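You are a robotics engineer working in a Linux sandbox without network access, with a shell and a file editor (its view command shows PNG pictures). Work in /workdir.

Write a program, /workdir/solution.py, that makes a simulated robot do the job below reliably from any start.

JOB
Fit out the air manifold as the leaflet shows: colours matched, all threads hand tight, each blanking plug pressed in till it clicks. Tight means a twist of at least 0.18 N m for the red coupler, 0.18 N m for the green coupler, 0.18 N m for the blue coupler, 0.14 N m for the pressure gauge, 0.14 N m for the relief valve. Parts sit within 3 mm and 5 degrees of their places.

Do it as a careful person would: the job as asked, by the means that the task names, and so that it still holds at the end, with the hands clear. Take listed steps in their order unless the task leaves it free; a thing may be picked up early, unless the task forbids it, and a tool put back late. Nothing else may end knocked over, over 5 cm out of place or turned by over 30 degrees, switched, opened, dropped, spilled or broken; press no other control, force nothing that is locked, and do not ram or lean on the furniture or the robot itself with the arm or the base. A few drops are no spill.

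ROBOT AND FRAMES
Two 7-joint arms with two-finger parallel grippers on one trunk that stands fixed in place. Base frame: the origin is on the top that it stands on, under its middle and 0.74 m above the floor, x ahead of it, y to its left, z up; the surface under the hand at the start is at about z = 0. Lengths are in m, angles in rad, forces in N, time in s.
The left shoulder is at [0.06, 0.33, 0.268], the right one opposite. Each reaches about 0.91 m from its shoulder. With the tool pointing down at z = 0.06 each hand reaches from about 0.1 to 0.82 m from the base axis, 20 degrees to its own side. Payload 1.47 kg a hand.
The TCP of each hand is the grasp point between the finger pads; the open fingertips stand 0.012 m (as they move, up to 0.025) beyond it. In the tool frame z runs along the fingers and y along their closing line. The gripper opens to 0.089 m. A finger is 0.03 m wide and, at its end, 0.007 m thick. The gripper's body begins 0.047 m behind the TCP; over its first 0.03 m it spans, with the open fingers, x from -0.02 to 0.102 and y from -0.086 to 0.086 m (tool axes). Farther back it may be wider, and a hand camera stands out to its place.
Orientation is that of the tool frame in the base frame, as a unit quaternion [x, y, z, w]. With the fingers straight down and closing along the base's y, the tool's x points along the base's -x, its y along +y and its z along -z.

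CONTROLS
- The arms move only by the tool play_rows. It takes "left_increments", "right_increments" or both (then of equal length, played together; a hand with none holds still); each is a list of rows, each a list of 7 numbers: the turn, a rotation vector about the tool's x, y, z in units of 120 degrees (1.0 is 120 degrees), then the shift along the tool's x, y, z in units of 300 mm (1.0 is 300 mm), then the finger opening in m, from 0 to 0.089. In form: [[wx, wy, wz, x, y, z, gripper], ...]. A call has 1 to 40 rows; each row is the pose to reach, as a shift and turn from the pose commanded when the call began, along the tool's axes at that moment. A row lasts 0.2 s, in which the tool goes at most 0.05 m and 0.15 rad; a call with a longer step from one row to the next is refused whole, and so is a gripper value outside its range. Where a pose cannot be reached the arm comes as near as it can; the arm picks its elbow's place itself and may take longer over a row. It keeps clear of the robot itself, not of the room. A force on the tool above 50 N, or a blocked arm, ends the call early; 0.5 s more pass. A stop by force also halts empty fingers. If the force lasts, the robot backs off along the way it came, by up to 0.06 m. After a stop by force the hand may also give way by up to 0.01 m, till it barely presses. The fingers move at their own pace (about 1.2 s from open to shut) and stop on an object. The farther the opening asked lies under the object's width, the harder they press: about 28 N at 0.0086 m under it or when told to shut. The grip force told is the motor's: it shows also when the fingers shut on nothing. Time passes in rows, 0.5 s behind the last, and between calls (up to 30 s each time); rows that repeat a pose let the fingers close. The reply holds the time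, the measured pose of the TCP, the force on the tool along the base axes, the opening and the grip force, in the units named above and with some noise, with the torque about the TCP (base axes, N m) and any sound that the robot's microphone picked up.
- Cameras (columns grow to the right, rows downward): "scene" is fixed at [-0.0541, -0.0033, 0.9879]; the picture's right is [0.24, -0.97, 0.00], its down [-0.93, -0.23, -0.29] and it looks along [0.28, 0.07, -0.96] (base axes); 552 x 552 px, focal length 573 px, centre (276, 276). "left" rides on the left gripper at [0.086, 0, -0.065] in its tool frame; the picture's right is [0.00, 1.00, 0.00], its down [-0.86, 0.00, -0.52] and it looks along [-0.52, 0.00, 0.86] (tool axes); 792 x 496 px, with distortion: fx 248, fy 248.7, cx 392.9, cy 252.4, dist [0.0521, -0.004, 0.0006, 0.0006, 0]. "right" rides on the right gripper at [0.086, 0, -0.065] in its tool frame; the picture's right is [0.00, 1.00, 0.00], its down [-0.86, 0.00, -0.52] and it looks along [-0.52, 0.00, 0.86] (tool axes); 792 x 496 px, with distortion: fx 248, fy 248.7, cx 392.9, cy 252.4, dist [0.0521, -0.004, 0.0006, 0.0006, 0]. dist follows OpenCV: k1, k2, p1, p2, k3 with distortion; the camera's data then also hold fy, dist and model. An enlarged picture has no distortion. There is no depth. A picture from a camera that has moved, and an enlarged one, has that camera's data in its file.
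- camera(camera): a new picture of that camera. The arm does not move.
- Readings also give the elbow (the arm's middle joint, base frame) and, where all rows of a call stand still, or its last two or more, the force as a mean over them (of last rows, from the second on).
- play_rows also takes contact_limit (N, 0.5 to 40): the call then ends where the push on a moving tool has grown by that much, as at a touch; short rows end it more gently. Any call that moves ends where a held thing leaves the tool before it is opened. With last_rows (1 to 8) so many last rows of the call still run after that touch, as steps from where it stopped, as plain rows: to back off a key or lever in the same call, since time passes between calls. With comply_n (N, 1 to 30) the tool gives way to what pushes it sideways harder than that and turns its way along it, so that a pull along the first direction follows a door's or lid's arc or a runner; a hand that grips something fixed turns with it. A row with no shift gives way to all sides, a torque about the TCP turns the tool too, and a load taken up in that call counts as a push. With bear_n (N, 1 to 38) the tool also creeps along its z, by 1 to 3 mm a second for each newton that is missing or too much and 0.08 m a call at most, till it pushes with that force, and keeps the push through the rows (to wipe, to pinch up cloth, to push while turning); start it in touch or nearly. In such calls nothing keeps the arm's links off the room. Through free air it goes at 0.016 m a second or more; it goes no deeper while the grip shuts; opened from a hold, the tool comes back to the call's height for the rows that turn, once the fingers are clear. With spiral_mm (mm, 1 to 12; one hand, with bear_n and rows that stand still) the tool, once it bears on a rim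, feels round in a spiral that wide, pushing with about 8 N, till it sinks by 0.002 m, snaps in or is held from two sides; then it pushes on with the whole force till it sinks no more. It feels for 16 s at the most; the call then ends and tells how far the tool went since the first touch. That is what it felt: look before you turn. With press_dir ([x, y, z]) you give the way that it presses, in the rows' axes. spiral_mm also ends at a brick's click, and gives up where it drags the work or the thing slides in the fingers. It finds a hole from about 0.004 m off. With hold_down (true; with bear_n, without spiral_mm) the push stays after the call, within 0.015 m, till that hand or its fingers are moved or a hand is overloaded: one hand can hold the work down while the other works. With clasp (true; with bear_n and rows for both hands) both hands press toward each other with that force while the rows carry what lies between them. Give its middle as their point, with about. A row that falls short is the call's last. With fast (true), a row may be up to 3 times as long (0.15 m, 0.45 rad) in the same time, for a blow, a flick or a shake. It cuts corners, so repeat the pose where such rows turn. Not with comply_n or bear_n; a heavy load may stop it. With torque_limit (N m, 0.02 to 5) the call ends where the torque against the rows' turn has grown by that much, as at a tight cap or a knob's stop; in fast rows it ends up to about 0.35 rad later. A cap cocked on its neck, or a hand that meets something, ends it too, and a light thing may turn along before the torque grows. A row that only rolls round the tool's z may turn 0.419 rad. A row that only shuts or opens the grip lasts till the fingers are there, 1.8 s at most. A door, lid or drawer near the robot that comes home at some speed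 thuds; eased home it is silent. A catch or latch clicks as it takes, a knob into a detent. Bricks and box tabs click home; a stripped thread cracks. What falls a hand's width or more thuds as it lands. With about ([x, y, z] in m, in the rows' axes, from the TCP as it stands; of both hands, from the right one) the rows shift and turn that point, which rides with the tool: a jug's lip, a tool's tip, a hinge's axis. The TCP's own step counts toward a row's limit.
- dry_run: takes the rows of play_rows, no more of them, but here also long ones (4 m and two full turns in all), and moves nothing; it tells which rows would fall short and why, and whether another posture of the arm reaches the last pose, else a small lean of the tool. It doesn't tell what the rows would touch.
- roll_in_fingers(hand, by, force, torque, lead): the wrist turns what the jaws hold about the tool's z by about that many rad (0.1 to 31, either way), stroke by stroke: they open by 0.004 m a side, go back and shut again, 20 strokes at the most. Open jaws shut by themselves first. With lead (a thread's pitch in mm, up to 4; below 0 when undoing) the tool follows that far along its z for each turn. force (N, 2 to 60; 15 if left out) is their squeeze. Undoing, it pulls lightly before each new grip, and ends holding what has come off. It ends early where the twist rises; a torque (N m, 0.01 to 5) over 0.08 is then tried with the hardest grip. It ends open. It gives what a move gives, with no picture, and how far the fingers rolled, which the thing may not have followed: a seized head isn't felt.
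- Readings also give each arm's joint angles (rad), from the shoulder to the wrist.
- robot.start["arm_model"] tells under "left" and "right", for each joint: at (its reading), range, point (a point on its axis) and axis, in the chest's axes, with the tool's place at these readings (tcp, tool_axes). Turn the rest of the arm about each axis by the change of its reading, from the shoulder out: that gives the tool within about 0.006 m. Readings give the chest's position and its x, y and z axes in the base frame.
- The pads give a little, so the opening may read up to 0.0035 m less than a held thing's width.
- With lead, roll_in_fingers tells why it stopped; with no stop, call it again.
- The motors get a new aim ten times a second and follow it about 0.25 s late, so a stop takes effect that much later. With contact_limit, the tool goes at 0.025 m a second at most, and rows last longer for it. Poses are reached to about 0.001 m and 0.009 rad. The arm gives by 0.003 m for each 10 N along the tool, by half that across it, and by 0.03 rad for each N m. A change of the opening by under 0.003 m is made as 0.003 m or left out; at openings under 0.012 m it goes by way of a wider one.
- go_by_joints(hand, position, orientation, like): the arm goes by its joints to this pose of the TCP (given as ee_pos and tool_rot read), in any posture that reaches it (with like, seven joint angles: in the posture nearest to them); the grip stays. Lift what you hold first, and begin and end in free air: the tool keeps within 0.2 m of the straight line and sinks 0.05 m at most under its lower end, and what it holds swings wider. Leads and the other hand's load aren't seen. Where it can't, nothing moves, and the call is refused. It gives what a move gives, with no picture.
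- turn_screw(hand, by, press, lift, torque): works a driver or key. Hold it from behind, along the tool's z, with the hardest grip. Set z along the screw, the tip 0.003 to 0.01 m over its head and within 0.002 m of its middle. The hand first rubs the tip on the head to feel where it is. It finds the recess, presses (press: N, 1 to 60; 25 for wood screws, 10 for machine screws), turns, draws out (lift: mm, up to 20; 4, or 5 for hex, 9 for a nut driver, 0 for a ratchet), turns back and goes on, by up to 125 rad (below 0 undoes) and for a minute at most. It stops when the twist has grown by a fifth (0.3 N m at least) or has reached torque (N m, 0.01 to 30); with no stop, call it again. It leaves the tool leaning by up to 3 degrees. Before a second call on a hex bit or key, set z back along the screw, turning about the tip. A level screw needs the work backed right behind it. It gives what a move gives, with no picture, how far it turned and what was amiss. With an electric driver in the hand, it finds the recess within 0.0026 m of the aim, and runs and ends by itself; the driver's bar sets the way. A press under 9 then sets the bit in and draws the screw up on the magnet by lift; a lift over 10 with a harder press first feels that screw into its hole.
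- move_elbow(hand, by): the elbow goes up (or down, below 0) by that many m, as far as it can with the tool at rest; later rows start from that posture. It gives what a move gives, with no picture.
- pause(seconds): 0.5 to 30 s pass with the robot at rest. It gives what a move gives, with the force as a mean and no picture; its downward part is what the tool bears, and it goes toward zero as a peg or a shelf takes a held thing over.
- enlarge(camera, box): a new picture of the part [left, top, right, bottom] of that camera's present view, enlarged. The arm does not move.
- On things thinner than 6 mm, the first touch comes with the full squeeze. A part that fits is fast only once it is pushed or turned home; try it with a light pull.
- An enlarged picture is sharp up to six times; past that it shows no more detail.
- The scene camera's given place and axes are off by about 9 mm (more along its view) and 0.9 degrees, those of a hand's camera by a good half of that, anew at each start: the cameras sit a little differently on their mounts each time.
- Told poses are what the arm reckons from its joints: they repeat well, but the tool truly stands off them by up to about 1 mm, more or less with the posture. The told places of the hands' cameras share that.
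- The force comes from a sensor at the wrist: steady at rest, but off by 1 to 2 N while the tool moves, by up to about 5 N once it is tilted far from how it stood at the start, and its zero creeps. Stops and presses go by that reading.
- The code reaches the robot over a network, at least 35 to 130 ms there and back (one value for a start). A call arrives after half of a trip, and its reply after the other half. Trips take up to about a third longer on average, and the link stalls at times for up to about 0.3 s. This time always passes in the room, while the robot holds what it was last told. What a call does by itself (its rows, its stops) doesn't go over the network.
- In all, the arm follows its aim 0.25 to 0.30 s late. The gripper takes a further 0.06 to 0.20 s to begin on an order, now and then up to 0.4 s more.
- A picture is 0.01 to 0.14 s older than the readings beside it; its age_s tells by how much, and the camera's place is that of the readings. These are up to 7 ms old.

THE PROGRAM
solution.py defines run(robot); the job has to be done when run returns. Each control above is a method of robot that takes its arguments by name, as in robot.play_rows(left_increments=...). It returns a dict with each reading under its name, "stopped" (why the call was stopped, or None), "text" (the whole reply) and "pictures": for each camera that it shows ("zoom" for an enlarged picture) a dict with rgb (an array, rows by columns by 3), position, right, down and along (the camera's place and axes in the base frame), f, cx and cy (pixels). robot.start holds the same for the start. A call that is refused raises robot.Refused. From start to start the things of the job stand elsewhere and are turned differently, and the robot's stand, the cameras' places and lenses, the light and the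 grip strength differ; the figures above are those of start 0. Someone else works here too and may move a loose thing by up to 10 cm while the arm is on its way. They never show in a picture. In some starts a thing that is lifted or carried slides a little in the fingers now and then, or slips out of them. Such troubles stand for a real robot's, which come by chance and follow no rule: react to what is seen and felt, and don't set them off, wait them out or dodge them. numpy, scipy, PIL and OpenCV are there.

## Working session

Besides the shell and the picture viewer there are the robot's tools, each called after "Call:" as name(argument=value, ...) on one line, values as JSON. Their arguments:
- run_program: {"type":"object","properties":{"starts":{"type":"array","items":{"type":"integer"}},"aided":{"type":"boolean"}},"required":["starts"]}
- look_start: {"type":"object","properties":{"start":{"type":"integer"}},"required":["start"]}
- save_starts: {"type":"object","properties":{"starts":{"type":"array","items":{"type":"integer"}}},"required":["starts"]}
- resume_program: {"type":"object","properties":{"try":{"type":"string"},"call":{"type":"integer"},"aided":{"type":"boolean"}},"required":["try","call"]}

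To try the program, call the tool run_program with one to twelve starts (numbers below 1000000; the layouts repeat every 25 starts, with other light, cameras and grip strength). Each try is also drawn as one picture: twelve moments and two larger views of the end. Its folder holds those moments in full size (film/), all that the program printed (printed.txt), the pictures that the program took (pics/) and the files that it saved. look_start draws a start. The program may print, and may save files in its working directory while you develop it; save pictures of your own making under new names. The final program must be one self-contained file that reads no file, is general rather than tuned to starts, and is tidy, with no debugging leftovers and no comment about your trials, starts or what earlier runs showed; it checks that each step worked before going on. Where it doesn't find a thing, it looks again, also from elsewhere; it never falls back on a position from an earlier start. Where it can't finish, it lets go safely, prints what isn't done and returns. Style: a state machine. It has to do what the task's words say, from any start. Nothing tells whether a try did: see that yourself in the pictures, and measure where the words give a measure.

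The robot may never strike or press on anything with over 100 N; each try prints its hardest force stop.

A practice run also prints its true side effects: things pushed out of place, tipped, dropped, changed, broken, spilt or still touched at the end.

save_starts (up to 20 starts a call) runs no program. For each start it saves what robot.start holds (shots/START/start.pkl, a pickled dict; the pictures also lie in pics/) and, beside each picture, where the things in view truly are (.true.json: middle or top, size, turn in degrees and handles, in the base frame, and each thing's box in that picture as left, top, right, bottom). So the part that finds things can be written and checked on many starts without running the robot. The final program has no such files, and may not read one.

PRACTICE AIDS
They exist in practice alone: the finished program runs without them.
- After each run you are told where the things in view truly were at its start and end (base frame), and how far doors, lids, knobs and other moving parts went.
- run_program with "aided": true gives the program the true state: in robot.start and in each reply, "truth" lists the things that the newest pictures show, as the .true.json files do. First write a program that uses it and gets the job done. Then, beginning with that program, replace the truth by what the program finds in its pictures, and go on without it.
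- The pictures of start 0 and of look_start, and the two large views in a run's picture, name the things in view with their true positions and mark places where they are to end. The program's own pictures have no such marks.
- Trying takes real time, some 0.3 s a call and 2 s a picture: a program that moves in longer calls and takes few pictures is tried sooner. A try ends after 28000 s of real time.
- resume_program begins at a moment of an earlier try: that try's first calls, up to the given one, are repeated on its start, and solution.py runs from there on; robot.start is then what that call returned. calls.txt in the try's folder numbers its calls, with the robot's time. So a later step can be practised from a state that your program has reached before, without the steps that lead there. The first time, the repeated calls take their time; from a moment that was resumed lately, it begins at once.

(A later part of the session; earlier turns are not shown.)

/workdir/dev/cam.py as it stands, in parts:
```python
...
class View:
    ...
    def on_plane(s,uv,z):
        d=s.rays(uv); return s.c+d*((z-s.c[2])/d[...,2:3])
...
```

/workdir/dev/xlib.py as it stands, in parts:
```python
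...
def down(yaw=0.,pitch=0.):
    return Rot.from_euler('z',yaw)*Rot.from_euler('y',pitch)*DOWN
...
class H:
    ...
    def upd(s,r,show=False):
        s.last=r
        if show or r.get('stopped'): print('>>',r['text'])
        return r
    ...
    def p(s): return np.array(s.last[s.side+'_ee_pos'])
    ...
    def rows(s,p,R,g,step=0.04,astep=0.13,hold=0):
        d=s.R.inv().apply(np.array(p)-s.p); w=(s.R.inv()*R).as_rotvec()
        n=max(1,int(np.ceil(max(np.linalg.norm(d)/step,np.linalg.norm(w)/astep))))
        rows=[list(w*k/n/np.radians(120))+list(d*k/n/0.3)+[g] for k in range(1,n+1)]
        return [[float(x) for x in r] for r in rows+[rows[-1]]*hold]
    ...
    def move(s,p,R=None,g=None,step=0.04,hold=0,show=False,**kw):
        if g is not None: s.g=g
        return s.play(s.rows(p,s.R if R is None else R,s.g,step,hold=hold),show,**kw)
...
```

```bash
cd /workdir/dev; cat > layouts.py <<'E'
from cam import *
import pickle,json
np.set_printoptions(precision=3,suppress=True,linewidth=200)
def tags(v):
    hsv=cv2.cvtColor(v.rgb,cv2.COLOR_RGB2HSV).astype(int); h,s,val=hsv[...,0],hsv[...,1],hsv[...,2]
    out={}
    for n,m in dict(r=((h<6)|(h>170))&(s>110),g=(h>45)&(h<85)&(s>70),b=(h>105)&(h<128)&(s>110)).items():
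        k,lab,st,ce=cv2.connectedComponentsWithStats((m&(val>40)).astype(np.uint8))
        out[n]=[v.on_plane(ce[i],0.04) for i in range(1,k) if 6<st[i,4]<3000]
    best=None
    for r in out['r']:
        for g in out['g']:
            if abs(np.linalg.norm(r-g)-0.0625)>0.012: continue
            for b in out['b']:
                e=np.linalg.norm(r+b-2*g)+abs(np.linalg.norm(r-g)-0.0625)
                if e<0.015 and g[0]<0.4 and r[1]>b[1] and (best is None or e<best[0]): best=(e,g,(r-b)/np.linalg.norm(r-b))
    return best
LAY={}
for i in range(25):
    d=pickle.load(open(f'../shots/{i}/start.pkl','rb')); th={}
    for c in ('scene','left','right'):
        for t in json.load(open(f'../shots/{i}/pics/000_{c}.true.json'))['things']: th[(t['name'],tuple(t['centre']))]=t
    b=None
    for c in ('scene','left','right'):
        b=b or tags(View(d['pictures'][c]))
    st=None
    if b:
        u=b[2]; n=np.array([u[1],-u[0],0]); g=b[1]+0.018*n; st=np.array([g+u*k for k in (0.135,0.0625,0,-0.0625,-0.135)])
    parts=[(t['name'],np.array(t['centre'])) for t in th.values() if t['name'] not in('leaflet','parts board','can of leak finder')]
    LAY[i]=dict(studs=st,parts=parts)
    dist=lambda P:min(np.hypot(P[0]-.06,P[1]-.33),np.hypot(P[0]-.06,P[1]+.33))
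    print(i,len(parts),None if st is None else (st[0,:2],st[4,:2],round(np.degrees(np.arctan2(u[1],u[0]))),'min arm d %.3f'%min(map(dist,st)),'mast %.3f'%min(np.hypot(*P[:2]) for P in st)),'parts arm %.3f mast %.3f'%(min(dist(p) for n,p in parts),min(np.hypot(*p[:2]) for n,p in parts)))
pickle.dump(LAY,open('lay.pkl','wb'))
E
python3 layouts.py
```

```text
0 11 (array([0.188, 0.158]), array([ 0.191, -0.112]), 91, 'min arm d 0.214', 'mast 0.191') parts arm 0.172 mast 0.291
1 11 None parts arm 0.251 mast 0.121
2 10 (array([0.201, 0.364]), array([0.199, 0.094]), 90, 'min arm d 0.145', 'mast 0.221') parts arm 0.170 mast 0.232
3 11 (array([0.202, 0.174]), array([ 0.208, -0.096]), 91, 'min arm d 0.211', 'mast 0.208') parts arm 0.156 mast 0.241
4 11 (array([0.201, 0.144]), array([ 0.201, -0.126]), 90, 'min arm d 0.233', 'mast 0.201') parts arm 0.188 mast 0.299
5 11 (array([0.185, 0.248]), array([ 0.184, -0.022]), 90, 'min arm d 0.149', 'mast 0.185') parts arm 0.209 mast 0.137
6 11 (array([0.193, 0.076]), array([ 0.194, -0.194]), 90, 'min arm d 0.190', 'mast 0.193') parts arm 0.115 mast 0.279
7 11 (array([ 0.198, -0.039]), array([ 0.198, -0.309]), 90, 'min arm d 0.139', 'mast 0.202') parts arm 0.140 mast 0.187
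8 11 (array([0.194, 0.162]), array([ 0.198, -0.108]), 91, 'min arm d 0.215', 'mast 0.198') parts arm 0.130 mast 0.296
9 11 (array([0.191, 0.255]), array([ 0.192, -0.015]), 90, 'min arm d 0.151', 'mast 0.192') parts arm 0.136 mast 0.149
10 11 (array([0.183, 0.144]), array([ 0.18 , -0.126]), 90, 'min arm d 0.222', 'mast 0.182') parts arm 0.161 mast 0.311
11 11 (array([0.204, 0.136]), array([ 0.203, -0.134]), 90, 'min arm d 0.242', 'mast 0.203') parts arm 0.139 mast 0.292
12 11 (array([0.197, 0.154]), array([ 0.192, -0.116]), 89, 'min arm d 0.223', 'mast 0.195') parts arm 0.118 mast 0.298
13 11 (array([0.219, 0.17 ]), array([ 0.216, -0.1  ]), 89, 'min arm d 0.226', 'mast 0.219') parts arm 0.145 mast 0.368
14 11 None parts arm 0.152 mast 0.125
15 11 (array([0.195, 0.155]), array([ 0.193, -0.115]), 90, 'min arm d 0.221', 'mast 0.195') parts arm 0.130 mast 0.314
16 11 (array([0.176, 0.17 ]), array([ 0.181, -0.1  ]), 91, 'min arm d 0.197', 'mast 0.182') parts arm 0.209 mast 0.312
17 11 (array([0.217, 0.158]), array([ 0.216, -0.112]), 90, 'min arm d 0.232', 'mast 0.218') parts arm 0.158 mast 0.365
18 11 (array([0.183, 0.163]), array([ 0.202, -0.106]), 94, 'min arm d 0.207', 'mast 0.195') parts arm 0.173 mast 0.318
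19 11 (array([0.194, 0.37 ]), array([0.192, 0.1  ]), 89, 'min arm d 0.137', 'mast 0.216') parts arm 0.229 mast 0.119
20 11 (array([0.198, 0.253]), array([ 0.186, -0.017]), 88, 'min arm d 0.158', 'mast 0.187') parts arm 0.124 mast 0.147
21 11 None parts arm 0.253 mast 0.135
22 11 (array([0.195, 0.174]), array([ 0.195, -0.096]), 90, 'min arm d 0.206', 'mast 0.196') parts arm 0.130 mast 0.345
23 11 (array([0.208, 0.141]), array([ 0.207, -0.129]), 90, 'min arm d 0.240', 'mast 0.208') parts arm 0.162 mast 0.332
24 10 (array([ 0.2  , -0.042]), array([ 0.202, -0.312]), 90, 'min arm d 0.143', 'mast 0.205') parts arm 0.206 mast 0.154
```

```bash
cd /workdir/dev; cat > kin.py <<'E'
import numpy as np
from scipy.spatial.transform import Rotation as Rot
class Kin:
    def __init__(s,start,side):
        m=start['arm_model'][side]; c=np.array(start['chest position'])
        s.at=np.array(m['at']); s.lim=np.array(m['range']); s.pt=np.array(m['point'])+c
        s.ax=np.array(m['axis']); s.ax/=np.linalg.norm(s.ax,axis=1)[:,None]
        s.tcp=np.array(m['tcp'])+c; s.R0=Rot.from_matrix(np.array(m['tool_axes']).T).as_matrix()
    def fk(s,q):
        q=np.atleast_2d(q); n=len(q); R=np.tile(np.eye(3),(n,1,1)); t=np.zeros((n,3)); P=[];A=[]
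        for i in range(7):
            P.append(R@s.pt[i]+t); A.append(R@s.ax[i])
            E=Rot.from_rotvec(np.outer(q[:,i]-s.at[i],s.ax[i])).as_matrix()
            t=t+(R@(s.pt[i]-E@s.pt[i])[...,None])[...,0]; R=R@E
        return R@s.tcp+t,R@s.R0,np.stack(P,1),np.stack(A,1)
    def ik(s,p,R,q,iters=40):
        q=np.array(np.atleast_2d(q),float)
        for _ in range(iters):
            t,Rq,P,A=s.fk(q)
            e=np.concatenate([p-t,0.3*Rot.from_matrix(R@Rq.transpose(0,2,1)).as_rotvec()],1)
            J=np.concatenate([np.cross(A,t[:,None]-P),0.3*A],2).transpose(0,2,1)
            dq=(J.transpose(0,2,1)@np.linalg.solve(J@J.transpose(0,2,1)+1e-4*np.eye(6),e[...,None]))[...,0]
            q+=dq*np.minimum(1,0.4/(np.abs(dq).max(1,keepdims=True)+1e-9))
            q=np.clip(q,s.lim[:,0]+.02,s.lim[:,1]-.02)
        return q,np.linalg.norm(e,axis=1)
E
python3 - <<'E'
from kin import *
from xlib import down
import pickle,time
np.set_printoptions(precision=2,suppress=True,linewidth=200)
d=pickle.load(open('../shots/0/start.pkl','rb'))
k=Kin(d,'left')
print(k.fk([1.147, -0.295, -0.152, 2.679, -0.065, 0.754, -2.093])[0]*1000, k.fk([0.777, -1.234, -0.616, 2.986, -0.592, 1.363, -2.456])[0]*1000)
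t,R,P,A=k.fk(np.array([0,0,0,np.pi,0,0,0])); print(t*1000,R,P*1000,A)
k2=Kin(d,'right');t,R,P,A=k2.fk(np.array([0,0,0,np.pi,0,0,0])); print(t*1000,R,P*1000,A)
rng=np.random.default_rng(0)
for r,z in((0.14,0.09),(0.12,0.03)):
  t0=time.time()
  q,e=k.ik(np.array([0.06+r,0.33,z]),down(np.pi).as_matrix(),rng.uniform(k.lim[:,0],k.lim[:,1],(300,7)))
  q=q[e<1e-3]; t,R,P,A=k.fk(q); w=P[:,4]-t; phi=np.degrees(np.arctan2(w[:,1],w[:,0]))
  print(r,z,len(q),time.time()-t0)
  ok=np.where((P[:,3,2]>0.4)&(np.abs(q[:,0])<1.6))[0]
  for i in ok[np.argsort(phi[ok])][::2]: print(round(phi[i]),q[i],P[i,3])
E
```

```text
[[240.56  49.77 120.58]] [[250.16 300.75 150.55]]
[[266.09 330.02 -28.15]] [[[ 1. -0.  0.]
  [-0. -1. -0.]
  [ 0.  0. -1.]]] [[[ 60.1  330.   268.1 ]
  [ 60.1  330.   268.1 ]
  [ 60.14 330.01 561.1 ]
  [112.64 330.06 561.15]
  [190.14 330.01 218.67]
  [190.14 330.01 218.67]
  [266.12 330.02 121.65]]] [[[ 0.  0. -1.]
  [-0.  1.  0.]
  [-0. -0. -1.]
  [ 0.  1. -0.]
  [ 0.  0.  1.]
  [ 0.  1. -0.]
  [-0.  0.  1.]]]
[[ 266.16 -330.06  -28.09]] [[[ 1.  0.  0.]
  [ 0. -1.  0.]
  [ 0. -0. -1.]]] [[[  60.1  -330.    268.1 ]
  [  60.1  -330.    268.1 ]
  [  60.11 -330.03  561.07]
  [ 112.62 -330.02  561.16]
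  [ 190.16 -330.03  218.74]
  [ 190.16 -330.03  218.74]
  [ 266.2  -330.03  121.71]]] [[[ 0.  0.  1.]
  [ 0.  1.  0.]
  [-0. -0.  1.]
  [ 0.  1.  0.]
  [ 0.  0. -1.]
  [-0.  1.  0.]
  [ 0.  0. -1.]]]
0.14 0.09 36 0.05386185646057129
-84 [ 1.6  -1.13 -1.02  3.01  2.17 -1.21 -1.67] [0.11 0.58 0.42]
-80 [ 1.54 -1.04 -0.98  2.99  2.22 -1.12 -1.74] [0.1  0.57 0.44]
-48 [ 1.06 -0.58 -0.73  2.9   2.59 -0.78 -2.31] [0.03 0.46 0.53]
31 [-0.76 -0.46  0.54  2.87 -2.79 -0.7   2.6 ] [0.01 0.25 0.55]
47 [-1.06 -0.58  0.72  2.9  -2.6  -0.78  2.31] [0.03 0.2  0.53]
71 [-1.42 -0.88  0.92  2.96 -2.32 -0.99  1.9 ] [0.07 0.12 0.48]
0.12 0.03 21 0.05447697639465332
-89 [-1.57  0.79  2.03  3.13  2.04 -0.8  -1.59] [0.11 0.52 0.49]
-32 [ 0.79 -0.26 -0.59  2.97  2.78 -0.41 -2.59] [0.06 0.37 0.56]
-14 [ 0.38 -0.2  -0.29  2.95  2.99 -0.39 -2.9 ] [0.06 0.35 0.57]
28 [-0.72 -0.24  0.54  2.97 -2.82 -0.4   2.65] [0.06 0.29 0.56]
42 [-0.96 -0.3   0.7   2.99 -2.66 -0.43  2.41] [0.06 0.27 0.56]
74 [-1.39 -0.55  0.96  3.07 -2.27 -0.59  1.85] [0.08 0.2  0.53]
89 [ 1.57  0.8  -2.02  3.13 -2.04 -0.8   1.59] [0.11 0.14 0.49]
```

```bash
cd /workdir; cat > dev/e2.py <<'E'
np.set_printoptions(precision=2,suppress=True,linewidth=200)
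def short(r): return ' | '.join(l for l in r['text'].split('\n') if not l.startswith(('left_','right_','chest','clock')))
def run(robot):
    L=H(robot,'left'); k=Kin(robot.start,'left'); rng=np.random.default_rng(0)
    ang=np.radians(75); u=np.array([np.cos(ang),np.sin(ang),0]); B=np.array([.06,.33,0])
    for r_,phi0,yaw in ((0.25,180,0),(0.14,100,0),(0.14,40,0),(0.14,40,-1.2),(0.12,40,0),(0.12,90,0),(0.12,90,-1.2),(0.17,120,0)):
        P=B+u*r_+[0,0,0.2]; R=down(ang+np.pi+yaw)
        q,e=k.ik(P,R.as_matrix(),rng.uniform(k.lim[:,0],k.lim[:,1],(600,7)))
        q=q[e<1e-3]; t,_,Pj,A=k.fk(q); w=Pj[:,4]-t; phi=np.arctan2(w[:,1],w[:,0])-ang
        c=np.abs((phi-np.radians(phi0)+np.pi)%(2*np.pi)-np.pi)*3-Pj[:,3,2]*5+0.1*np.abs(q[:,2])
        qq=q[np.argmin(c)]
        print('== r',r_,'phi',phi0,'yaw',yaw,'want',qq)
        try:
            r=L.upd(robot.go_by_joints(hand='left',position=list(P),orientation=list(R.as_quat()),like=list(qq)))
        except robot.Refused as ex:
            print('refused',ex); continue
        print('got',np.array(r['left_joint angles']),r['left_ee_pos'],r['clock'],short(r))
        d=robot.dry_run(left_increments=L.rows(P-[0,0,0.17],R,0.04,step=0.02)); print('dry',d['text'],list(d.keys()))
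        r=L.move(P-[0,0,0.11],R,0.04,step=0.02); print(np.array(r['left_joint angles']),r['left_ee_pos'],short(r))
        r=L.move(P-[0,0,0.17],R,0.04,step=0.02); print(np.array(r['left_joint angles']),r['left_ee_pos'],short(r))
        r=L.move(P,R,0.04,step=0.02); print(np.array(r['left_joint angles']),r['left_ee_pos'],short(r))
E
cat dev/xlib.py dev/kin.py dev/e2.py > solution.py
```

```text
(no output)
```

Call:
run_program(starts=[0])

```text
start 0: the program ran to its end; ended at 19 s after 16 calls; force stops 0; side effects: none; picture: runs/006_start0/film.png
truly, at the start (base frame, m): sealing ring middle [0.263, 0.385, 0.015], turned -114.0 degrees; sealing ring middle [0.231, 0.312, 0.015], turned -114.0 degrees; sealing ring middle [0.212, -0.199, 0.015], turned -55.0 degrees; red coupler middle [0.291, 0.285, 0.028], turned -114.0 degrees; red blanking plug middle [0.352, 0.259, 0.027], turned -114.0 degrees; green coupler middle [0.266, -0.162, 0.028], turned -55.0 degrees; green blanking plug middle [0.321, -0.124, 0.027], turned -55.0 degrees; blue coupler middle [0.312, -0.227, 0.028], turned -55.0 degrees; blue blanking plug middle [0.366, -0.19, 0.027], turned -55.0 degrees; pressure gauge middle [0.366, 0.342, 0.024], turned -114.0 degrees; relief valve middle [0.258, -0.265, 0.029], turned -55.0 degrees; leaflet middle [0.562, 0.105, 0.133], turned -86.0 degrees; parts board middle [0.289, -0.195, 0.011], turned -55.0 degrees; parts board middle [0.307, 0.322, 0.011], turned -114.0 degrees
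truly, at the end (base frame, m): sealing ring middle [0.263, 0.385, 0.015], turned -114.0 degrees; sealing ring middle [0.231, 0.312, 0.015], turned -114.0 degrees; sealing ring middle [0.212, -0.199, 0.015], turned -55.0 degrees; red coupler middle [0.291, 0.285, 0.028], turned -114.0 degrees; red blanking plug middle [0.352, 0.259, 0.027], turned -114.0 degrees; green coupler middle [0.266, -0.162, 0.028], turned -55.0 degrees; green blanking plug middle [0.321, -0.124, 0.027], turned -55.0 degrees; blue coupler middle [0.312, -0.227, 0.028], turned -55.0 degrees; blue blanking plug middle [0.366, -0.19, 0.027], turned -55.0 degrees; pressure gauge middle [0.366, 0.342, 0.024], turned -114.0 degrees; relief valve middle [0.258, -0.265, 0.029], turned -55.0 degrees; parts board middle [0.289, -0.195, 0.011], turned -55.0 degrees; parts board middle [0.307, 0.322, 0.011], turned -114.0 degrees; leaflet middle [0.562, 0.105, 0.133], turned -86.0 degrees
== r 0.25 phi 180 yaw 0 want [-1.26 -0.79 -0.04  2.77 -0.03  1.16  0.03]
got [-1.24 -0.79 -0.06  2.77 -0.05  1.16  0.05] [0.1244, 0.572, 0.2002] 3.7 
dry every row is in reach ['stopped', 'text', 'every row is in reach', 'pictures']
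[-1.23 -0.56 -0.1   2.98 -0.07  0.72  0.05] [0.1254, 0.5706, 0.0903] left joints allow a turn about the tool's z of: [3.84, -3.665]
[-1.22 -0.27 -0.12  3.02 -0.08  0.38  0.05] [0.1249, 0.572, 0.0291] left joints allow a turn about the tool's z of: [3.84, -3.316]
[-1.23 -0.8  -0.07  2.77 -0.05  1.16  0.05] [0.1252, 0.5712, 0.2006] left joints allow a turn about the tool's z of: [4.363, -4.189]
== r 0.14 phi 100 yaw 0 want [ 0.01  1.38 -2.45  2.81 -2.46 -1.64  1.53]
refused it found no way there; nothing moved
== r 0.14 phi 40 yaw 0 want [-2.36 -0.83  0.55  2.7  -2.72 -1.22  2.32]
refused it found no way there; nothing moved
== r 0.14 phi 40 yaw -1.2 want [ 0.88  0.78 -2.64  2.7  -2.76 -1.19  1.22]
refused it found no way there; nothing moved
== r 0.12 phi 40 yaw 0 want [-2.1  -0.81  0.39  2.74 -2.84 -1.19  2.51]
refused it found no way there; nothing moved
== r 0.12 phi 90 yaw 0 want [-3.03 -1.32  0.61  2.84 -2.55 -1.57  1.59]
refused it found no way there; nothing moved
== r 0.12 phi 90 yaw -1.2 want [-3.03 -1.32  0.61  2.84 -2.55 -1.57  0.39]
refused it found no way there; nothing moved
== r 0.17 phi 120 yaw 0 want [-0.05 -1.74 -0.68  2.83 -0.74  1.98  1.05]
got [-0.1  -1.71 -0.67  2.84 -0.73  1.94  1.01] [0.1045, 0.4939, 0.2002] 13.2 
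dry left hand would fall short: row 9 (row 9: joint 2, 4 at its end (1 is at the shoulder); short by 0.01 m and 0.0 rad; another posture of the arm reaches the last pose) ['stopped', 'text', 'left hand would fall short', 'pictures']
[-0.46 -1.73 -1.11  3.11 -1.11  1.75  0.82] [0.1038, 0.4936, 0.09] left joints allow a turn about the tool's z of: [2.793, -2.443]
[-0.53 -2.02 -1.62  3.16 -1.61  2.04  0.8 ] [0.1026, 0.4946, 0.0362] left hand out of reach, approached as far as the arm can: row 4 (row 4: joint 2, 4 at its end (1 is at the shoulder); short by 0.007 m and 0.017 rad) | left joints allow a turn about the tool's z of: [2.618, -2.269]
[-0.14 -1.68 -0.66  2.84 -0.71  1.91  0.97] [0.1042, 0.4939, 0.2007] left joints allow a turn about the tool's z of: [2.618, -2.618]
```

```bash
cd /workdir; cat $(ls -d runs/* | tail -1)/printed.txt | cut -c1-420
```

```text
== r 0.25 phi 180 yaw 0 want [-1.26 -0.79 -0.04  2.77 -0.03  1.16  0.03]
got [-1.24 -0.79 -0.06  2.77 -0.05  1.16  0.05] [0.1244, 0.572, 0.2002] 3.7 
dry every row is in reach ['stopped', 'text', 'every row is in reach', 'pictures']
[-1.23 -0.56 -0.1   2.98 -0.07  0.72  0.05] [0.1254, 0.5706, 0.0903] left joints allow a turn about the tool's z of: [3.84, -3.665]
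[-1.22 -0.27 -0.12  3.02 -0.08  0.38  0.05] [0.1249, 0.572, 0.0291] left joints allow a turn about the tool's z of: [3.84, -3.316]
[-1.23 -0.8  -0.07  2.77 -0.05  1.16  0.05] [0.1252, 0.5712, 0.2006] left joints allow a turn about the tool's z of: [4.363, -4.189]
== r 0.14 phi 100 yaw 0 want [ 0.01  1.38 -2.45  2.81 -2.46 -1.64  1.53]
refused it found no way there; nothing moved
== r 0.14 phi 40 yaw 0 want [-2.36 -0.83  0.55  2.7  -2.72 -1.22  2.32]
refused it found no way there; nothing moved
== r 0.14 phi 40 yaw -1.2 want [ 0.88  0.78 -2.64  2.7  -2.76 -1.19  1.22]
refused it found no way there; nothing moved
== r 0.12 phi 40 yaw 0 want [-2.1  -0.81  0.39  2.74 -2.84 -1.19  2.51]
refused it found no way there; nothing moved
== r 0.12 phi 90 yaw 0 want [-3.03 -1.32  0.61  2.84 -2.55 -1.57  1.59]
refused it found no way there; nothing moved
== r 0.12 phi 90 yaw -1.2 want [-3.03 -1.32  0.61  2.84 -2.55 -1.57  0.39]
refused it found no way there; nothing moved
== r 0.17 phi 120 yaw 0 want [-0.05 -1.74 -0.68  2.83 -0.74  1.98  1.05]
got [-0.1  -1.71 -0.67  2.84 -0.73  1.94  1.01] [0.1045, 0.4939, 0.2002] 13.2 
dry left hand would fall short: row 9 (row 9: joint 2, 4 at its end (1 is at the shoulder); short by 0.01 m and 0.0 rad; another posture of the arm reaches the last pose) ['stopped', 'text', 'left hand would fall short', 'pictures']
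[-0.46 -1.73 -1.11  3.11 -1.11  1.75  0.82] [0.1038, 0.4936, 0.09] left joints allow a turn about the tool's z of: [2.793, -2.443]
[-0.53 -2.02 -1.62  3.16 -1.61  2.04  0.8 ] [0.1026, 0.4946, 0.0362] left hand out of reach, approached as far as the arm can: row 4 (row 4: joint 2, 4 at its end (1 is at the shoulder); short by 0.007 m and 0.017 rad) | left joints allow a turn about the tool's z of: [2.618, -2.269]
[-0.14 -1.68 -0.66  2.84 -0.71  1.91  0.97] [0.1042, 0.4939, 0.2007] left joints allow a turn about the tool's z of: [2.618, -2.618]
```

```bash
cd /workdir; cat > dev/e3.py <<'E'
np.set_printoptions(precision=2,suppress=True,linewidth=200)
def run(robot):
    L=H(robot,'left'); k=Kin(robot.start,'left'); B=np.array([.06,.33,0])
    Rr=H(robot,'right'); Rr.move([0.35,-0.4,0.3],down())
    P=B+[0.27,0,0.2]; R=down(np.pi)
    L.upd(robot.go_by_joints(hand='left',position=list(P),orientation=list(R.as_quat()),like=[0,-0.7,0,2.7,0,1.1,0]))
    t=time.time(); texts={}
    for z in (0.025,0.045,0.09,0.15,0.2):
        for yaw in (0,1.2,2.4):
            s=''
            for r_ in (0.11,0.12,0.13,0.14,0.15,0.16,0.17,0.18,0.19,0.2,0.21):
                rows=L.rows(B+[r_,0,z],down(np.pi+yaw),0.035,step=9,astep=9)
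                d=robot.dry_run(left_increments=rows)['text']; texts[z,yaw,r_]=d
                s+=' '+('OK' if 'every row' in d else 'po' if 'another posture' in d and 'no other' not in d else '--')
            print(z,yaw,s)
    print(time.time()-t)
    for key in ((0.025,0,0.11),(0.045,1.2,0.13),(0.09,0,0.14),(0.15,0,0.14),(0.2,0,0.12),(0.025,2.4,0.15),(0.025,0,0.18)): print(key,texts[key])
E
cat dev/xlib.py dev/kin.py dev/e3.py > solution.py
```

```text
(no output)
```

Call:
run_program(starts=[0], aided=true)

```text
start 0: the program ran to its end; ended at 23 s after 167 calls; force stops 0; side effects: none; picture: runs/007_start0/film.png
truly, at the start (base frame, m): sealing ring middle [0.263, 0.385, 0.015], turned -114.0 degrees; sealing ring middle [0.231, 0.312, 0.015], turned -114.0 degrees; sealing ring middle [0.212, -0.199, 0.015], turned -55.0 degrees; red coupler middle [0.291, 0.285, 0.028], turned -114.0 degrees; red blanking plug middle [0.352, 0.259, 0.027], turned -114.0 degrees; green coupler middle [0.266, -0.162, 0.028], turned -55.0 degrees; green blanking plug middle [0.321, -0.124, 0.027], turned -55.0 degrees; blue coupler middle [0.312, -0.227, 0.028], turned -55.0 degrees; blue blanking plug middle [0.366, -0.19, 0.027], turned -55.0 degrees; pressure gauge middle [0.366, 0.342, 0.024], turned -114.0 degrees; relief valve middle [0.258, -0.265, 0.029], turned -55.0 degrees; leaflet middle [0.562, 0.105, 0.133], turned -86.0 degrees; parts board middle [0.289, -0.195, 0.011], turned -55.0 degrees; parts board middle [0.307, 0.322, 0.011], turned -114.0 degrees
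truly, at the end (base frame, m): sealing ring middle [0.263, 0.385, 0.015], turned -114.0 degrees; sealing ring middle [0.231, 0.312, 0.015], turned -114.0 degrees; sealing ring middle [0.212, -0.199, 0.015], turned -55.0 degrees; red coupler middle [0.291, 0.285, 0.028], turned -114.0 degrees; red blanking plug middle [0.352, 0.259, 0.027], turned -114.0 degrees; green coupler middle [0.266, -0.162, 0.028], turned -55.0 degrees; green blanking plug middle [0.321, -0.124, 0.027], turned -55.0 degrees; blue coupler middle [0.312, -0.227, 0.028], turned -55.0 degrees; blue blanking plug middle [0.366, -0.19, 0.027], turned -55.0 degrees; pressure gauge middle [0.366, 0.342, 0.024], turned -114.0 degrees; relief valve middle [0.258, -0.265, 0.029], turned -55.0 degrees; parts board middle [0.307, 0.322, 0.011], turned -114.0 degrees; leaflet middle [0.562, 0.105, 0.133], turned -86.0 degrees; can of leak finder middle [0.605, 0.52, 0.103], turned -90.0 degrees; parts board middle [0.289, -0.195, 0.011], turned -55.0 degrees
0.025 0  -- -- po po po po po OK OK OK OK
0.025 1.2  -- -- -- -- -- -- po OK OK OK OK
0.025 2.4  -- -- -- po po po po po OK OK OK
0.045 0  -- -- po po po po OK OK OK OK OK
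0.045 1.2  -- -- -- -- -- po OK OK OK OK OK
0.045 2.4  -- -- po po po po po OK OK OK OK
0.09 0  -- po po po OK OK OK OK OK OK OK
0.09 1.2  -- -- -- -- OK OK OK OK OK OK OK
0.09 2.4  -- -- po po po OK OK OK OK OK OK
0.15 0  -- -- OK OK OK OK OK OK OK OK OK
0.15 1.2  -- -- -- OK OK OK OK OK OK OK OK
0.15 2.4  -- OK OK OK OK OK OK OK OK OK OK
0.2 0  -- -- OK OK OK OK OK OK OK OK OK
0.2 1.2  -- -- -- OK OK OK OK OK OK OK OK
0.2 2.4  -- -- OK OK OK OK OK OK OK OK OK
33.672019481658936
(0.025, 0, 0.11) left hand would fall short: row 1 (row 1: joint 2, 4 at its end (1 is at the shoulder); short by 0.069 m and 0.0 rad; no clear posture reaches the last pose from here; it does with the tool turned by [0.0, 0.262, 0.0] rad about the base axes)
(0.045, 1.2, 0.13) left hand would fall short: row 1 (row 1: joint 2, 4 at its end (1 is at the shoulder); short by 0.04 m and 0.227 rad; no clear posture reaches the last pose from here)
(0.09, 0, 0.14) left hand would fall short: row 1 (row 1: joint 2, 4 at its end (1 is at the shoulder); short by 0.005 m and 0.0 rad; another posture of the arm reaches the last pose)
(0.15, 0, 0.14) every row is in reach
(0.2, 0, 0.12) left hand would fall short: row 1 (row 1: the arm would meet the robot's body; short by 0.005 m and 0.0 rad; no clear posture reaches the last pose from here; it does with the tool turned by [-0.262, 0.0, 0.0] rad about the base axes)
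(0.025, 2.4, 0.15) left hand would fall short: row 1 (row 1: joint 2, 4 at its end (1 is at the shoulder); short by 0.032 m and 0.367 rad; another posture of the arm reaches the last pose)
(0.025, 0, 0.18) every row is in reach
```

```bash
cd /workdir/dev; python3 - <<'E'
import pickle,numpy as np
LAY=pickle.load(open('lay.pkl','rb'))
dl=lambda P:np.hypot(P[0]-.06,P[1]-.33); dr=lambda P:np.hypot(P[0]-.06,P[1]+.33)
for i,l in LAY.items():
    s=[]
    for n,p in l['parts']+([(f'stud{k}',p) for k,p in enumerate(l['studs'])] if l['studs'] is not None else []):
        if min(dl(p),dr(p))<0.18 or np.hypot(*p[:2])<0.16: s.append(f"{n.replace('sealing ','').replace('relief ','')}({p[0]:.2f},{p[1]:.2f}) L{dl(p):.3f} R{dr(p):.3f}"+(f" M{np.hypot(*p[:2]):.3f}" if np.hypot(*p[:2])<0.16 else ''))
    print(i,'; '.join(s))
E
```

```text
0 ring(0.23,0.31) L0.172 R0.664
1 ring(0.12,0.03) L0.309 R0.361 M0.121
2 ring(0.12,0.49) L0.170 R0.820; stud0(0.20,0.36) L0.145 R0.709; stud1(0.20,0.29) L0.146 R0.638; stud2(0.20,0.23) L0.172 R0.577
3 valve(0.19,-0.24) L0.585 R0.156
4 
5 ring(0.13,-0.05) L0.385 R0.289 M0.137; stud0(0.18,0.25) L0.149 R0.591
6 ring(0.17,0.31) L0.115 R0.648; ring(0.16,0.23) L0.142 R0.568
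7 ring(0.15,0.22) L0.140 R0.558; stud3(0.20,-0.24) L0.583 R0.166; stud4(0.20,-0.31) L0.654 R0.139
8 ring(0.22,0.29) L0.164 R0.641; ring(0.18,-0.23) L0.577 R0.154; valve(0.19,-0.31) L0.656 R0.130
9 ring(0.18,0.39) L0.136 R0.731; ring(0.13,-0.07) L0.411 R0.264 M0.149; stud0(0.19,0.26) L0.151 R0.600
10 valve(0.22,-0.30) L0.648 R0.161
11 ring(0.19,0.38) L0.139 R0.721; ring(0.23,0.31) L0.171 R0.661; ring(0.20,-0.21) L0.562 R0.179; valve(0.20,-0.29) L0.641 R0.145
12 ring(0.21,0.38) L0.158 R0.722; ring(0.18,0.30) L0.128 R0.643; ring(0.18,-0.24) L0.582 R0.148; valve(0.18,-0.32) L0.661 R0.118
13 ring(0.20,0.31) L0.145 R0.653; ring(0.22,-0.31) L0.661 R0.157
14 ring(0.08,0.18) L0.152 R0.509; ring(0.08,0.10) L0.232 R0.429 M0.125
15 ring(0.24,0.34) L0.179 R0.695; ring(0.18,-0.26) L0.601 R0.138; valve(0.19,-0.34) L0.681 R0.130
16 
17 ring(0.21,0.37) L0.158 R0.713; ring(0.23,0.29) L0.171 R0.639
18 valve(0.23,-0.28) L0.636 R0.173
19 ring(0.11,-0.04) L0.375 R0.294 M0.119; stud0(0.19,0.37) L0.140 R0.713; stud1(0.19,0.30) L0.137 R0.642; stud2(0.19,0.23) L0.163 R0.580
20 ring(0.08,-0.13) L0.456 R0.205 M0.147; blue coupler(0.13,-0.21) L0.548 R0.138; blue blanking plug(0.20,-0.22) L0.566 R0.178; valve(0.07,-0.21) L0.536 R0.124; stud0(0.20,0.25) L0.158 R0.599
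21 ring(0.14,-0.00) L0.343 R0.338 M0.144; valve(0.11,-0.08) L0.409 R0.259 M0.135
22 ring(0.20,0.37) L0.143 R0.714; ring(0.18,0.29) L0.130 R0.634
23 ring(0.23,0.31) L0.171 R0.660; valve(0.21,-0.28) L0.628 R0.162
24 ring(0.10,0.11) L0.220 R0.446 M0.154; stud3(0.20,-0.24) L0.586 R0.168; stud4(0.20,-0.31) L0.657 R0.143
```

```bash
cd /workdir; cat > dev/e4.py <<'E'
np.set_printoptions(precision=2,suppress=True,linewidth=200)
def short(r): return ' | '.join(l for l in r['text'].split('\n') if not l.startswith(('left_','right_','chest','clock'))).replace("left joints allow a turn about the tool's z of",'turn')
def run(robot):
    L=H(robot,'left'); k=Kin(robot.start,'left'); rng=np.random.default_rng(0)
    ang=np.radians(75); u=np.array([np.cos(ang),np.sin(ang),0]); B=np.array([.06,.33,0])
    def go(r_,z,phi0,yaw):
        P=B+u*r_+[0,0,z]; R=down(ang+np.pi+yaw)
        q,e=k.ik(P,R.as_matrix(),rng.uniform(k.lim[:,0],k.lim[:,1],(2500,7)))
        q=q[e<1e-3]; q=q[q[:,1]<0.3]; t,_,Pj,A=k.fk(q); w=Pj[:,4]-t; phi=np.arctan2(w[:,1],w[:,0])-ang
        c=np.abs((phi-np.radians(phi0)+np.pi)%(2*np.pi)-np.pi)*3-Pj[:,3,2]*5+0.1*np.abs(q[:,2])
        qq=q[np.argmin(c)]
        print('== r',r_,'z',z,'phi',phi0,'yaw',yaw,'want',qq)
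        try:
            r=L.upd(robot.go_by_joints(hand='left',position=list(P),orientation=list(R.as_quat()),like=list(qq)))
        except robot.Refused as ex:
            print('refused',ex); return False
        print('got',np.array(r['left_joint angles']),r['left_ee_pos'],r['clock'],short(r)); robot.camera(camera='scene')
        return True
    go(0.25,0.2,180,0)
    for a in ((0.2,0.12,180),(0.2,0.12,150),(0.17,0.12,120),(0.15,0.12,100),(0.15,0.12,80),(0.15,0.12,60),(0.15,0.12,40)):
        go(*a,0)
    for r_,z in ((0.15,0.025),(0.135,0.025),(0.125,0.025),(0.115,0.025),(0.14,0.09),(0.14,0.15),(0.14,0.2),(0.2,0.2),(0.25,0.15)):
        r=L.move(B+u*r_+[0,0,z],down(ang+np.pi),0.035,step=0.02); print(r_,z,np.array(r['left_joint angles']),r['left_ee_pos'],short(r)); robot.camera(camera='scene')
E
cat dev/xlib.py dev/kin.py dev/e4.py > solution.py
```

```text
(no output)
```

Call:
run_program(starts=[6], aided=true)

```text
start 6: the program ran to its end; ended at 24 s after 30 calls; force stops 0; side effects: none; picture: runs/008_start6/film.png
truly, at the start (base frame, m): sealing ring middle [0.173, 0.308, 0.015], turned -100.0 degrees; sealing ring middle [0.16, 0.229, 0.015], turned -100.0 degrees; sealing ring middle [0.27, -0.287, 0.015], turned -100.0 degrees; red coupler middle [0.225, 0.218, 0.028], turned -100.0 degrees; red blanking plug middle [0.29, 0.206, 0.027], turned -100.0 degrees; green coupler middle [0.335, -0.299, 0.028], turned -100.0 degrees; green blanking plug middle [0.4, -0.311, 0.027], turned -100.0 degrees; blue coupler middle [0.321, -0.378, 0.028], turned -100.0 degrees; blue blanking plug middle [0.386, -0.39, 0.027], turned -100.0 degrees; pressure gauge middle [0.283, 0.291, 0.024], turned -100.0 degrees; relief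 valve middle [0.256, -0.366, 0.029], turned -100.0 degrees; leaflet middle [0.57, -0.128, 0.133], turned -89.0 degrees; parts board middle [0.328, -0.339, 0.011], turned -100.0 degrees; parts board middle [0.232, 0.257, 0.011], turned -100.0 degrees
truly, at the end (base frame, m): sealing ring middle [0.173, 0.308, 0.015], turned -100.0 degrees; sealing ring middle [0.16, 0.229, 0.015], turned -100.0 degrees; sealing ring middle [0.27, -0.287, 0.015], turned -100.0 degrees; red coupler middle [0.225, 0.218, 0.028], turned -100.0 degrees; red blanking plug middle [0.29, 0.206, 0.027], turned -100.0 degrees; green coupler middle [0.335, -0.299, 0.028], turned -100.0 degrees; green blanking plug middle [0.4, -0.311, 0.027], turned -100.0 degrees; blue coupler middle [0.321, -0.378, 0.028], turned -100.0 degrees; blue blanking plug middle [0.386, -0.39, 0.027], turned -100.0 degrees; pressure gauge middle [0.283, 0.291, 0.024], turned -100.0 degrees; relief valve middle [0.256, -0.366, 0.029], turned -100.0 degrees; parts board middle [0.328, -0.339, 0.011], turned -100.0 degrees; parts board middle [0.232, 0.257, 0.011], turned -100.0 degrees; leaflet middle [0.57, -0.128, 0.133], turned -89.0 degrees
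118, 0.5228, 0.1196] 6.2 
== r 0.2 z 0.12 phi 150 yaw 0 want [-0.71 -1.13 -0.7   3.03 -0.67  1.22  0.52]
got [-0.73 -1.12 -0.68  3.04 -0.65  1.2   0.5 ] [0.1119, 0.5232, 0.1196] 8.6 
== r 0.17 z 0.12 phi 120 yaw 0 want [-0.17 -2.   -1.01  3.02 -1.06  2.07  1.02]
got [-0.31 -1.83 -0.98  3.04 -1.    1.88  0.91] [0.1042, 0.4943, 0.1197] 10.8 
== r 0.15 z 0.12 phi 100 yaw 0 want [-3.03 -1.35  0.98  2.95 -2.19 -1.46  1.57]
refused it found no way there; nothing moved
== r 0.15 z 0.12 phi 80 yaw 0 want [-2.88 -1.11  0.93  2.92 -2.28 -1.25  1.76]
refused it found no way there; nothing moved
== r 0.15 z 0.12 phi 60 yaw 0 want [-2.6  -0.8   0.82  2.86 -2.47 -1.01  2.09]
refused it found no way there; nothing moved
== r 0.15 z 0.12 phi 40 yaw 0 want [-2.24 -0.58  0.63  2.81 -2.71 -0.86  2.47]
refused it found no way there; nothing moved
0.15 0.025 [-0.47 -2.01 -1.34  3.16 -1.32  2.02  0.85] [0.1016, 0.4847, 0.0685] left hand out of reach, approached as far as the arm can: row 3 (row 3: joint 2, 4 at its end (1 is at the shoulder); short by 0.006 m and 0.0 rad) | turn: [2.618, -2.094]
0.135 0.025 [-0.48 -2.01 -1.35  3.16 -1.33  2.01  0.85] [0.1014, 0.4847, 0.0676] left hand out of reach, approached as far as the arm can: row 1 (row 1: joint 2, 4 at its end (1 is at the shoulder); short by 0.016 m and 0.0 rad) | turn: [2.618, -2.094]
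0.125 0.025 [-0.5  -2.01 -1.36  3.17 -1.34  2.01  0.83] [0.1005, 0.4843, 0.0659] left hand out of reach, approached as far as the arm can: row 1 (row 1: joint 2, 4 at its end (1 is at the shoulder); short by 0.017 m and 0.0 rad) | turn: [2.618, -2.094]
0.115 0.025 [-0.48 -2.02 -1.37  3.16 -1.35  2.03  0.84] [0.1009, 0.4842, 0.0649] left hand out of reach, approached as far as the arm can: row 1 (row 1: joint 2, 4 at its end (1 is at the shoulder); short by 0.014 m and 0.0 rad) | turn: [2.618, -2.094]
0.14 0.09 [-0.48 -2.03 -1.3   3.16 -1.28  2.03  0.85] [0.0999, 0.4803, 0.0721] left hand out of reach, approached as far as the arm can: row 1 (row 1: joint 2, 4 at its end (1 is at the shoulder); short by 0.008 m and 0.0 rad) | turn: [2.443, -2.094]
0.14 0.15 [-0.39 -1.81 -0.7   3.05 -0.73  1.89  0.86] [0.097, 0.4648, 0.1502] turn: [2.443, -2.269]
0.14 0.2 [-0.28 -1.71 -0.56  2.9  -0.59  1.91  0.89] [0.0963, 0.4658, 0.2005] turn: [2.269, -1.222]
0.2 0.2 [-0.18 -1.52 -0.75  2.79 -0.76  1.77  0.89] [0.1116, 0.5234, 0.1988] turn: [4.363, -3.491]
0.25 0.15 [-0.11 -1.42 -1.01  2.78 -1.    1.61  0.89] [0.1251, 0.571, 0.1502] turn: [4.189, -4.189]
```

```bash
cd /workdir; cat > dev/e5.py <<'E'
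np.set_printoptions(precision=2,suppress=True,linewidth=200)
def short(r): return ' | '.join(l for l in r['text'].split('\n') if not l.startswith(('left_','right_','chest','clock'))).replace("left joints allow a turn about the tool's z of",'turn').replace('left hand out of reach, approached as far as the arm can','OUT').replace('(1 is at the shoulder)','')
def run(robot):
    L=H(robot,'left'); k=Kin(robot.start,'left'); rng=np.random.default_rng(0)
    ang=np.radians(90); u=np.array([np.cos(ang),np.sin(ang),0]); B=np.array([.06,.33,0])
    def goq(q):
        t,R,_,_=k.fk(np.array(q,float))
        try:
            r=L.upd(robot.go_by_joints(hand='left',position=list(t[0]),orientation=list(Rot.from_matrix(R[0]).as_quat()),like=list(q)))
        except robot.Refused as ex:
            print('refused',q,ex); return False
        print('got',np.array(r['left_joint angles']),r['left_ee_pos'],r['clock'],short(r))
        return True
    goq([-1.57,-0.8,0,2.75,0,1.19,0])
    goq([-1.57,-0.8,0,2.75,0,0.5,0])
    goq([-1.57,-0.8,0,2.75,-0.7,0,0.7])
    goq([-1.57,-0.8,0,2.75,-2.0,0,2.0])
    goq([-1.57,-0.8,0,2.75,-2.8,-0.4,2.4])
    q,e=k.ik(B+u*0.2+[0,0,.15],down(ang+np.pi).as_matrix(),[-2.24,-0.58,0.63,2.81,-2.71,-0.86,2.47]); goq(list(q[0]))
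    for r_,z in ((0.15,0.12),(0.15,0.025),(0.135,0.025),(0.125,0.025),(0.115,0.025),(0.14,0.09),(0.14,0.15),(0.14,0.2),(0.2,0.2),(0.25,0.15),(0.35,0.15),(0.45,0.15),(0.45,0.2),(0.3,0.25),(0.3,0.3),(0.14,0.12)):
        r=L.move(B+u*r_+[0,0,z],down(ang+np.pi),0.035,step=0.02); print(r_,z,np.array(r['left_joint angles']),r['left_ee_pos'],short(r))
    for yaw in (0.5,1.0,0,-0.5,-1.0,-1.5):
        r=L.move(B+u*0.14+[0,0,0.12],down(ang+np.pi+yaw),0.035,step=0.02); print(yaw,np.array(r['left_joint angles']),r['left_ee_pos'],short(r))
E
cat dev/xlib.py dev/kin.py dev/e5.py > solution.py
```

```text
(no output)
```

Call:
run_program(starts=[1], aided=true)

```text
start 1: the program ran to its end; ended at 43 s after 28 calls; force stops 10, the hardest at 70 N; side effects: air spray tipped; chain spray was pushed out of place; air spray was pushed out of place; picture: runs/009_start1/film.png
truly, at the start (base frame, m): sealing ring middle [0.118, 0.026, 0.015], turned -40.0 degrees; sealing ring middle [0.18, -0.025, 0.015], turned -40.0 degrees; sealing ring middle [0.424, -0.502, 0.015], turned -23.0 degrees; red coupler middle [0.222, 0.026, 0.028], turned -40.0 degrees; red blanking plug middle [0.264, 0.077, 0.027], turned -40.0 degrees; green coupler middle [0.449, -0.441, 0.028], turned -23.0 degrees; green blanking plug middle [0.474, -0.38, 0.027], turned -23.0 degrees; blue coupler middle [0.523, -0.472, 0.028], turned -23.0 degrees; blue blanking plug middle [0.548, -0.411, 0.027], turned -23.0 degrees; pressure gauge middle [0.187, 0.113, 0.024], turned -40.0 degrees; relief valve middle [0.497, -0.533, 0.029], turned -23.0 degrees; leaflet middle [0.555, -0.043, 0.133], turned -50.0 degrees; parts board middle [0.486, -0.456, 0.011], turned -23.0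 degrees; parts board middle [0.191, 0.051, 0.011], turned -40.0 degrees
truly, at the end (base frame, m): sealing ring middle [0.118, 0.026, 0.015], turned -40.0 degrees; sealing ring middle [0.18, -0.025, 0.015], turned -40.0 degrees; sealing ring middle [0.424, -0.502, 0.015], turned -23.0 degrees; red coupler middle [0.222, 0.026, 0.028], turned -40.0 degrees; red blanking plug middle [0.264, 0.077, 0.027], turned -40.0 degrees; green coupler middle [0.449, -0.441, 0.028], turned -23.0 degrees; green blanking plug middle [0.474, -0.38, 0.027], turned -23.0 degrees; blue coupler middle [0.523, -0.472, 0.028], turned -23.0 degrees; blue blanking plug middle [0.548, -0.411, 0.027], turned -23.0 degrees; pressure gauge middle [0.187, 0.113, 0.024], turned -40.0 degrees; relief valve middle [0.497, -0.533, 0.029], turned -23.0 degrees; parts board middle [0.486, -0.456, 0.011], turned -23.0 degrees
hand): the force on the tool passed its limit at 51 N (the readings are from after the stop); the commanded pose is now the measured one
0.3 0.25 [-1.07 -0.67 -0.47  2.57 -0.24  1.28  0.3 ] [0.055, 0.6076, 0.219] turn: [4.363, -3.84] | stops so far: 9, the hardest at 70 N
>> clock: 30.4
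left_ee_pos: [0.0567, 0.6037, 0.2272]
left_tool_rot: [0.662, 0.746, -0.028, 0.065]
left_force: [-0.2, 0.1, -0.8]
left_ft_torque: [-0.01, -0.02, 0.0]
left_grip_width: 0.0347
left_grip_force: 0.1
left_joint angles: [-1.066, -0.656, -0.473, 2.539, -0.209, 1.33, 0.319]
left_elbow: [-0.0291, 0.2181, 0.5289]
right_ee_pos: [0.3946, -0.5048, 0.3295]
right_tool_rot: [-0.001, 1.0, -0.001, 0.0]
right_force: [0.0, 0.3, 0.1]
right_ft_torque: [-0.04, 0.0, 0.0]
right_grip_width: 0.0889
right_grip_force: 0.1
right_joint angles: [-1.072, -0.398, 0.48, 2.091, 0.182, 1.408, 2.485]
right_elbow: [0.0479, -0.256, 0.556]
left joints allow a turn about the tool's z of: [4.538, -3.84]
chest position: [-0.0, 0.0, 0.268]
chest axes: [[1.0, -0.0003, 0.0], [0.0003, 1.0, 0.0], [0.0, 0.0, 1.0]]
stops so far: 10, the hardest at 70 N
stopped in row 3 (left hand): the force on the tool passed its limit at 51 N (the readings are from after the stop); the commanded pose is now the measured one
0.3 0.3 [-1.07 -0.66 -0.47  2.54 -0.21  1.33  0.32] [0.0567, 0.6037, 0.2272] turn: [4.538, -3.84] | stops so far: 10, the hardest at 70 N | stopped in row 3 (left hand): the force on the tool passed its limit at 51 N (the readings are from after the stop); the commanded pose is now the measured one
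0.14 0.12 [-0.95 -1.74 -0.73  3.16 -0.76  1.72  0.6 ] [0.0537, 0.4721, 0.1195] turn: [2.443, -2.443] | stops so far: 10, the hardest at 70 N
0.5 [-0.97 -1.67 -0.71  3.16 -0.7   1.67  1.11] [0.0595, 0.4698, 0.1202] turn: [2.967, -1.92] | stops so far: 10, the hardest at 70 N
1.0 [-0.93 -1.74 -0.75  3.16 -0.74  1.72  1.66] [0.06, 0.47, 0.1198] turn: [3.491, -1.396] | stops so far: 10, the hardest at 70 N
0 [-0.79 -1.84 -0.84  3.13 -0.83  1.84  0.77] [0.0599, 0.47, 0.12] turn: [2.443, -2.443] | stops so far: 10, the hardest at 70 N
-0.5 [-0.78 -1.84 -0.83  3.14 -0.84  1.85  0.28] [0.06, 0.4699, 0.1197] turn: [1.92, -2.793] | stops so far: 10, the hardest at 70 N
-1.0 [-0.78 -1.84 -0.83  3.13 -0.83  1.85 -0.21] [0.0604, 0.4698, 0.1207] turn: [1.396, -3.316] | stops so far: 10, the hardest at 70 N
-1.5 [-0.78 -1.85 -0.84  3.13 -0.85  1.85 -0.72] [0.0598, 0.4705, 0.1193] turn: [0.873, -3.84] | stops so far: 10, the hardest at 70 N
```

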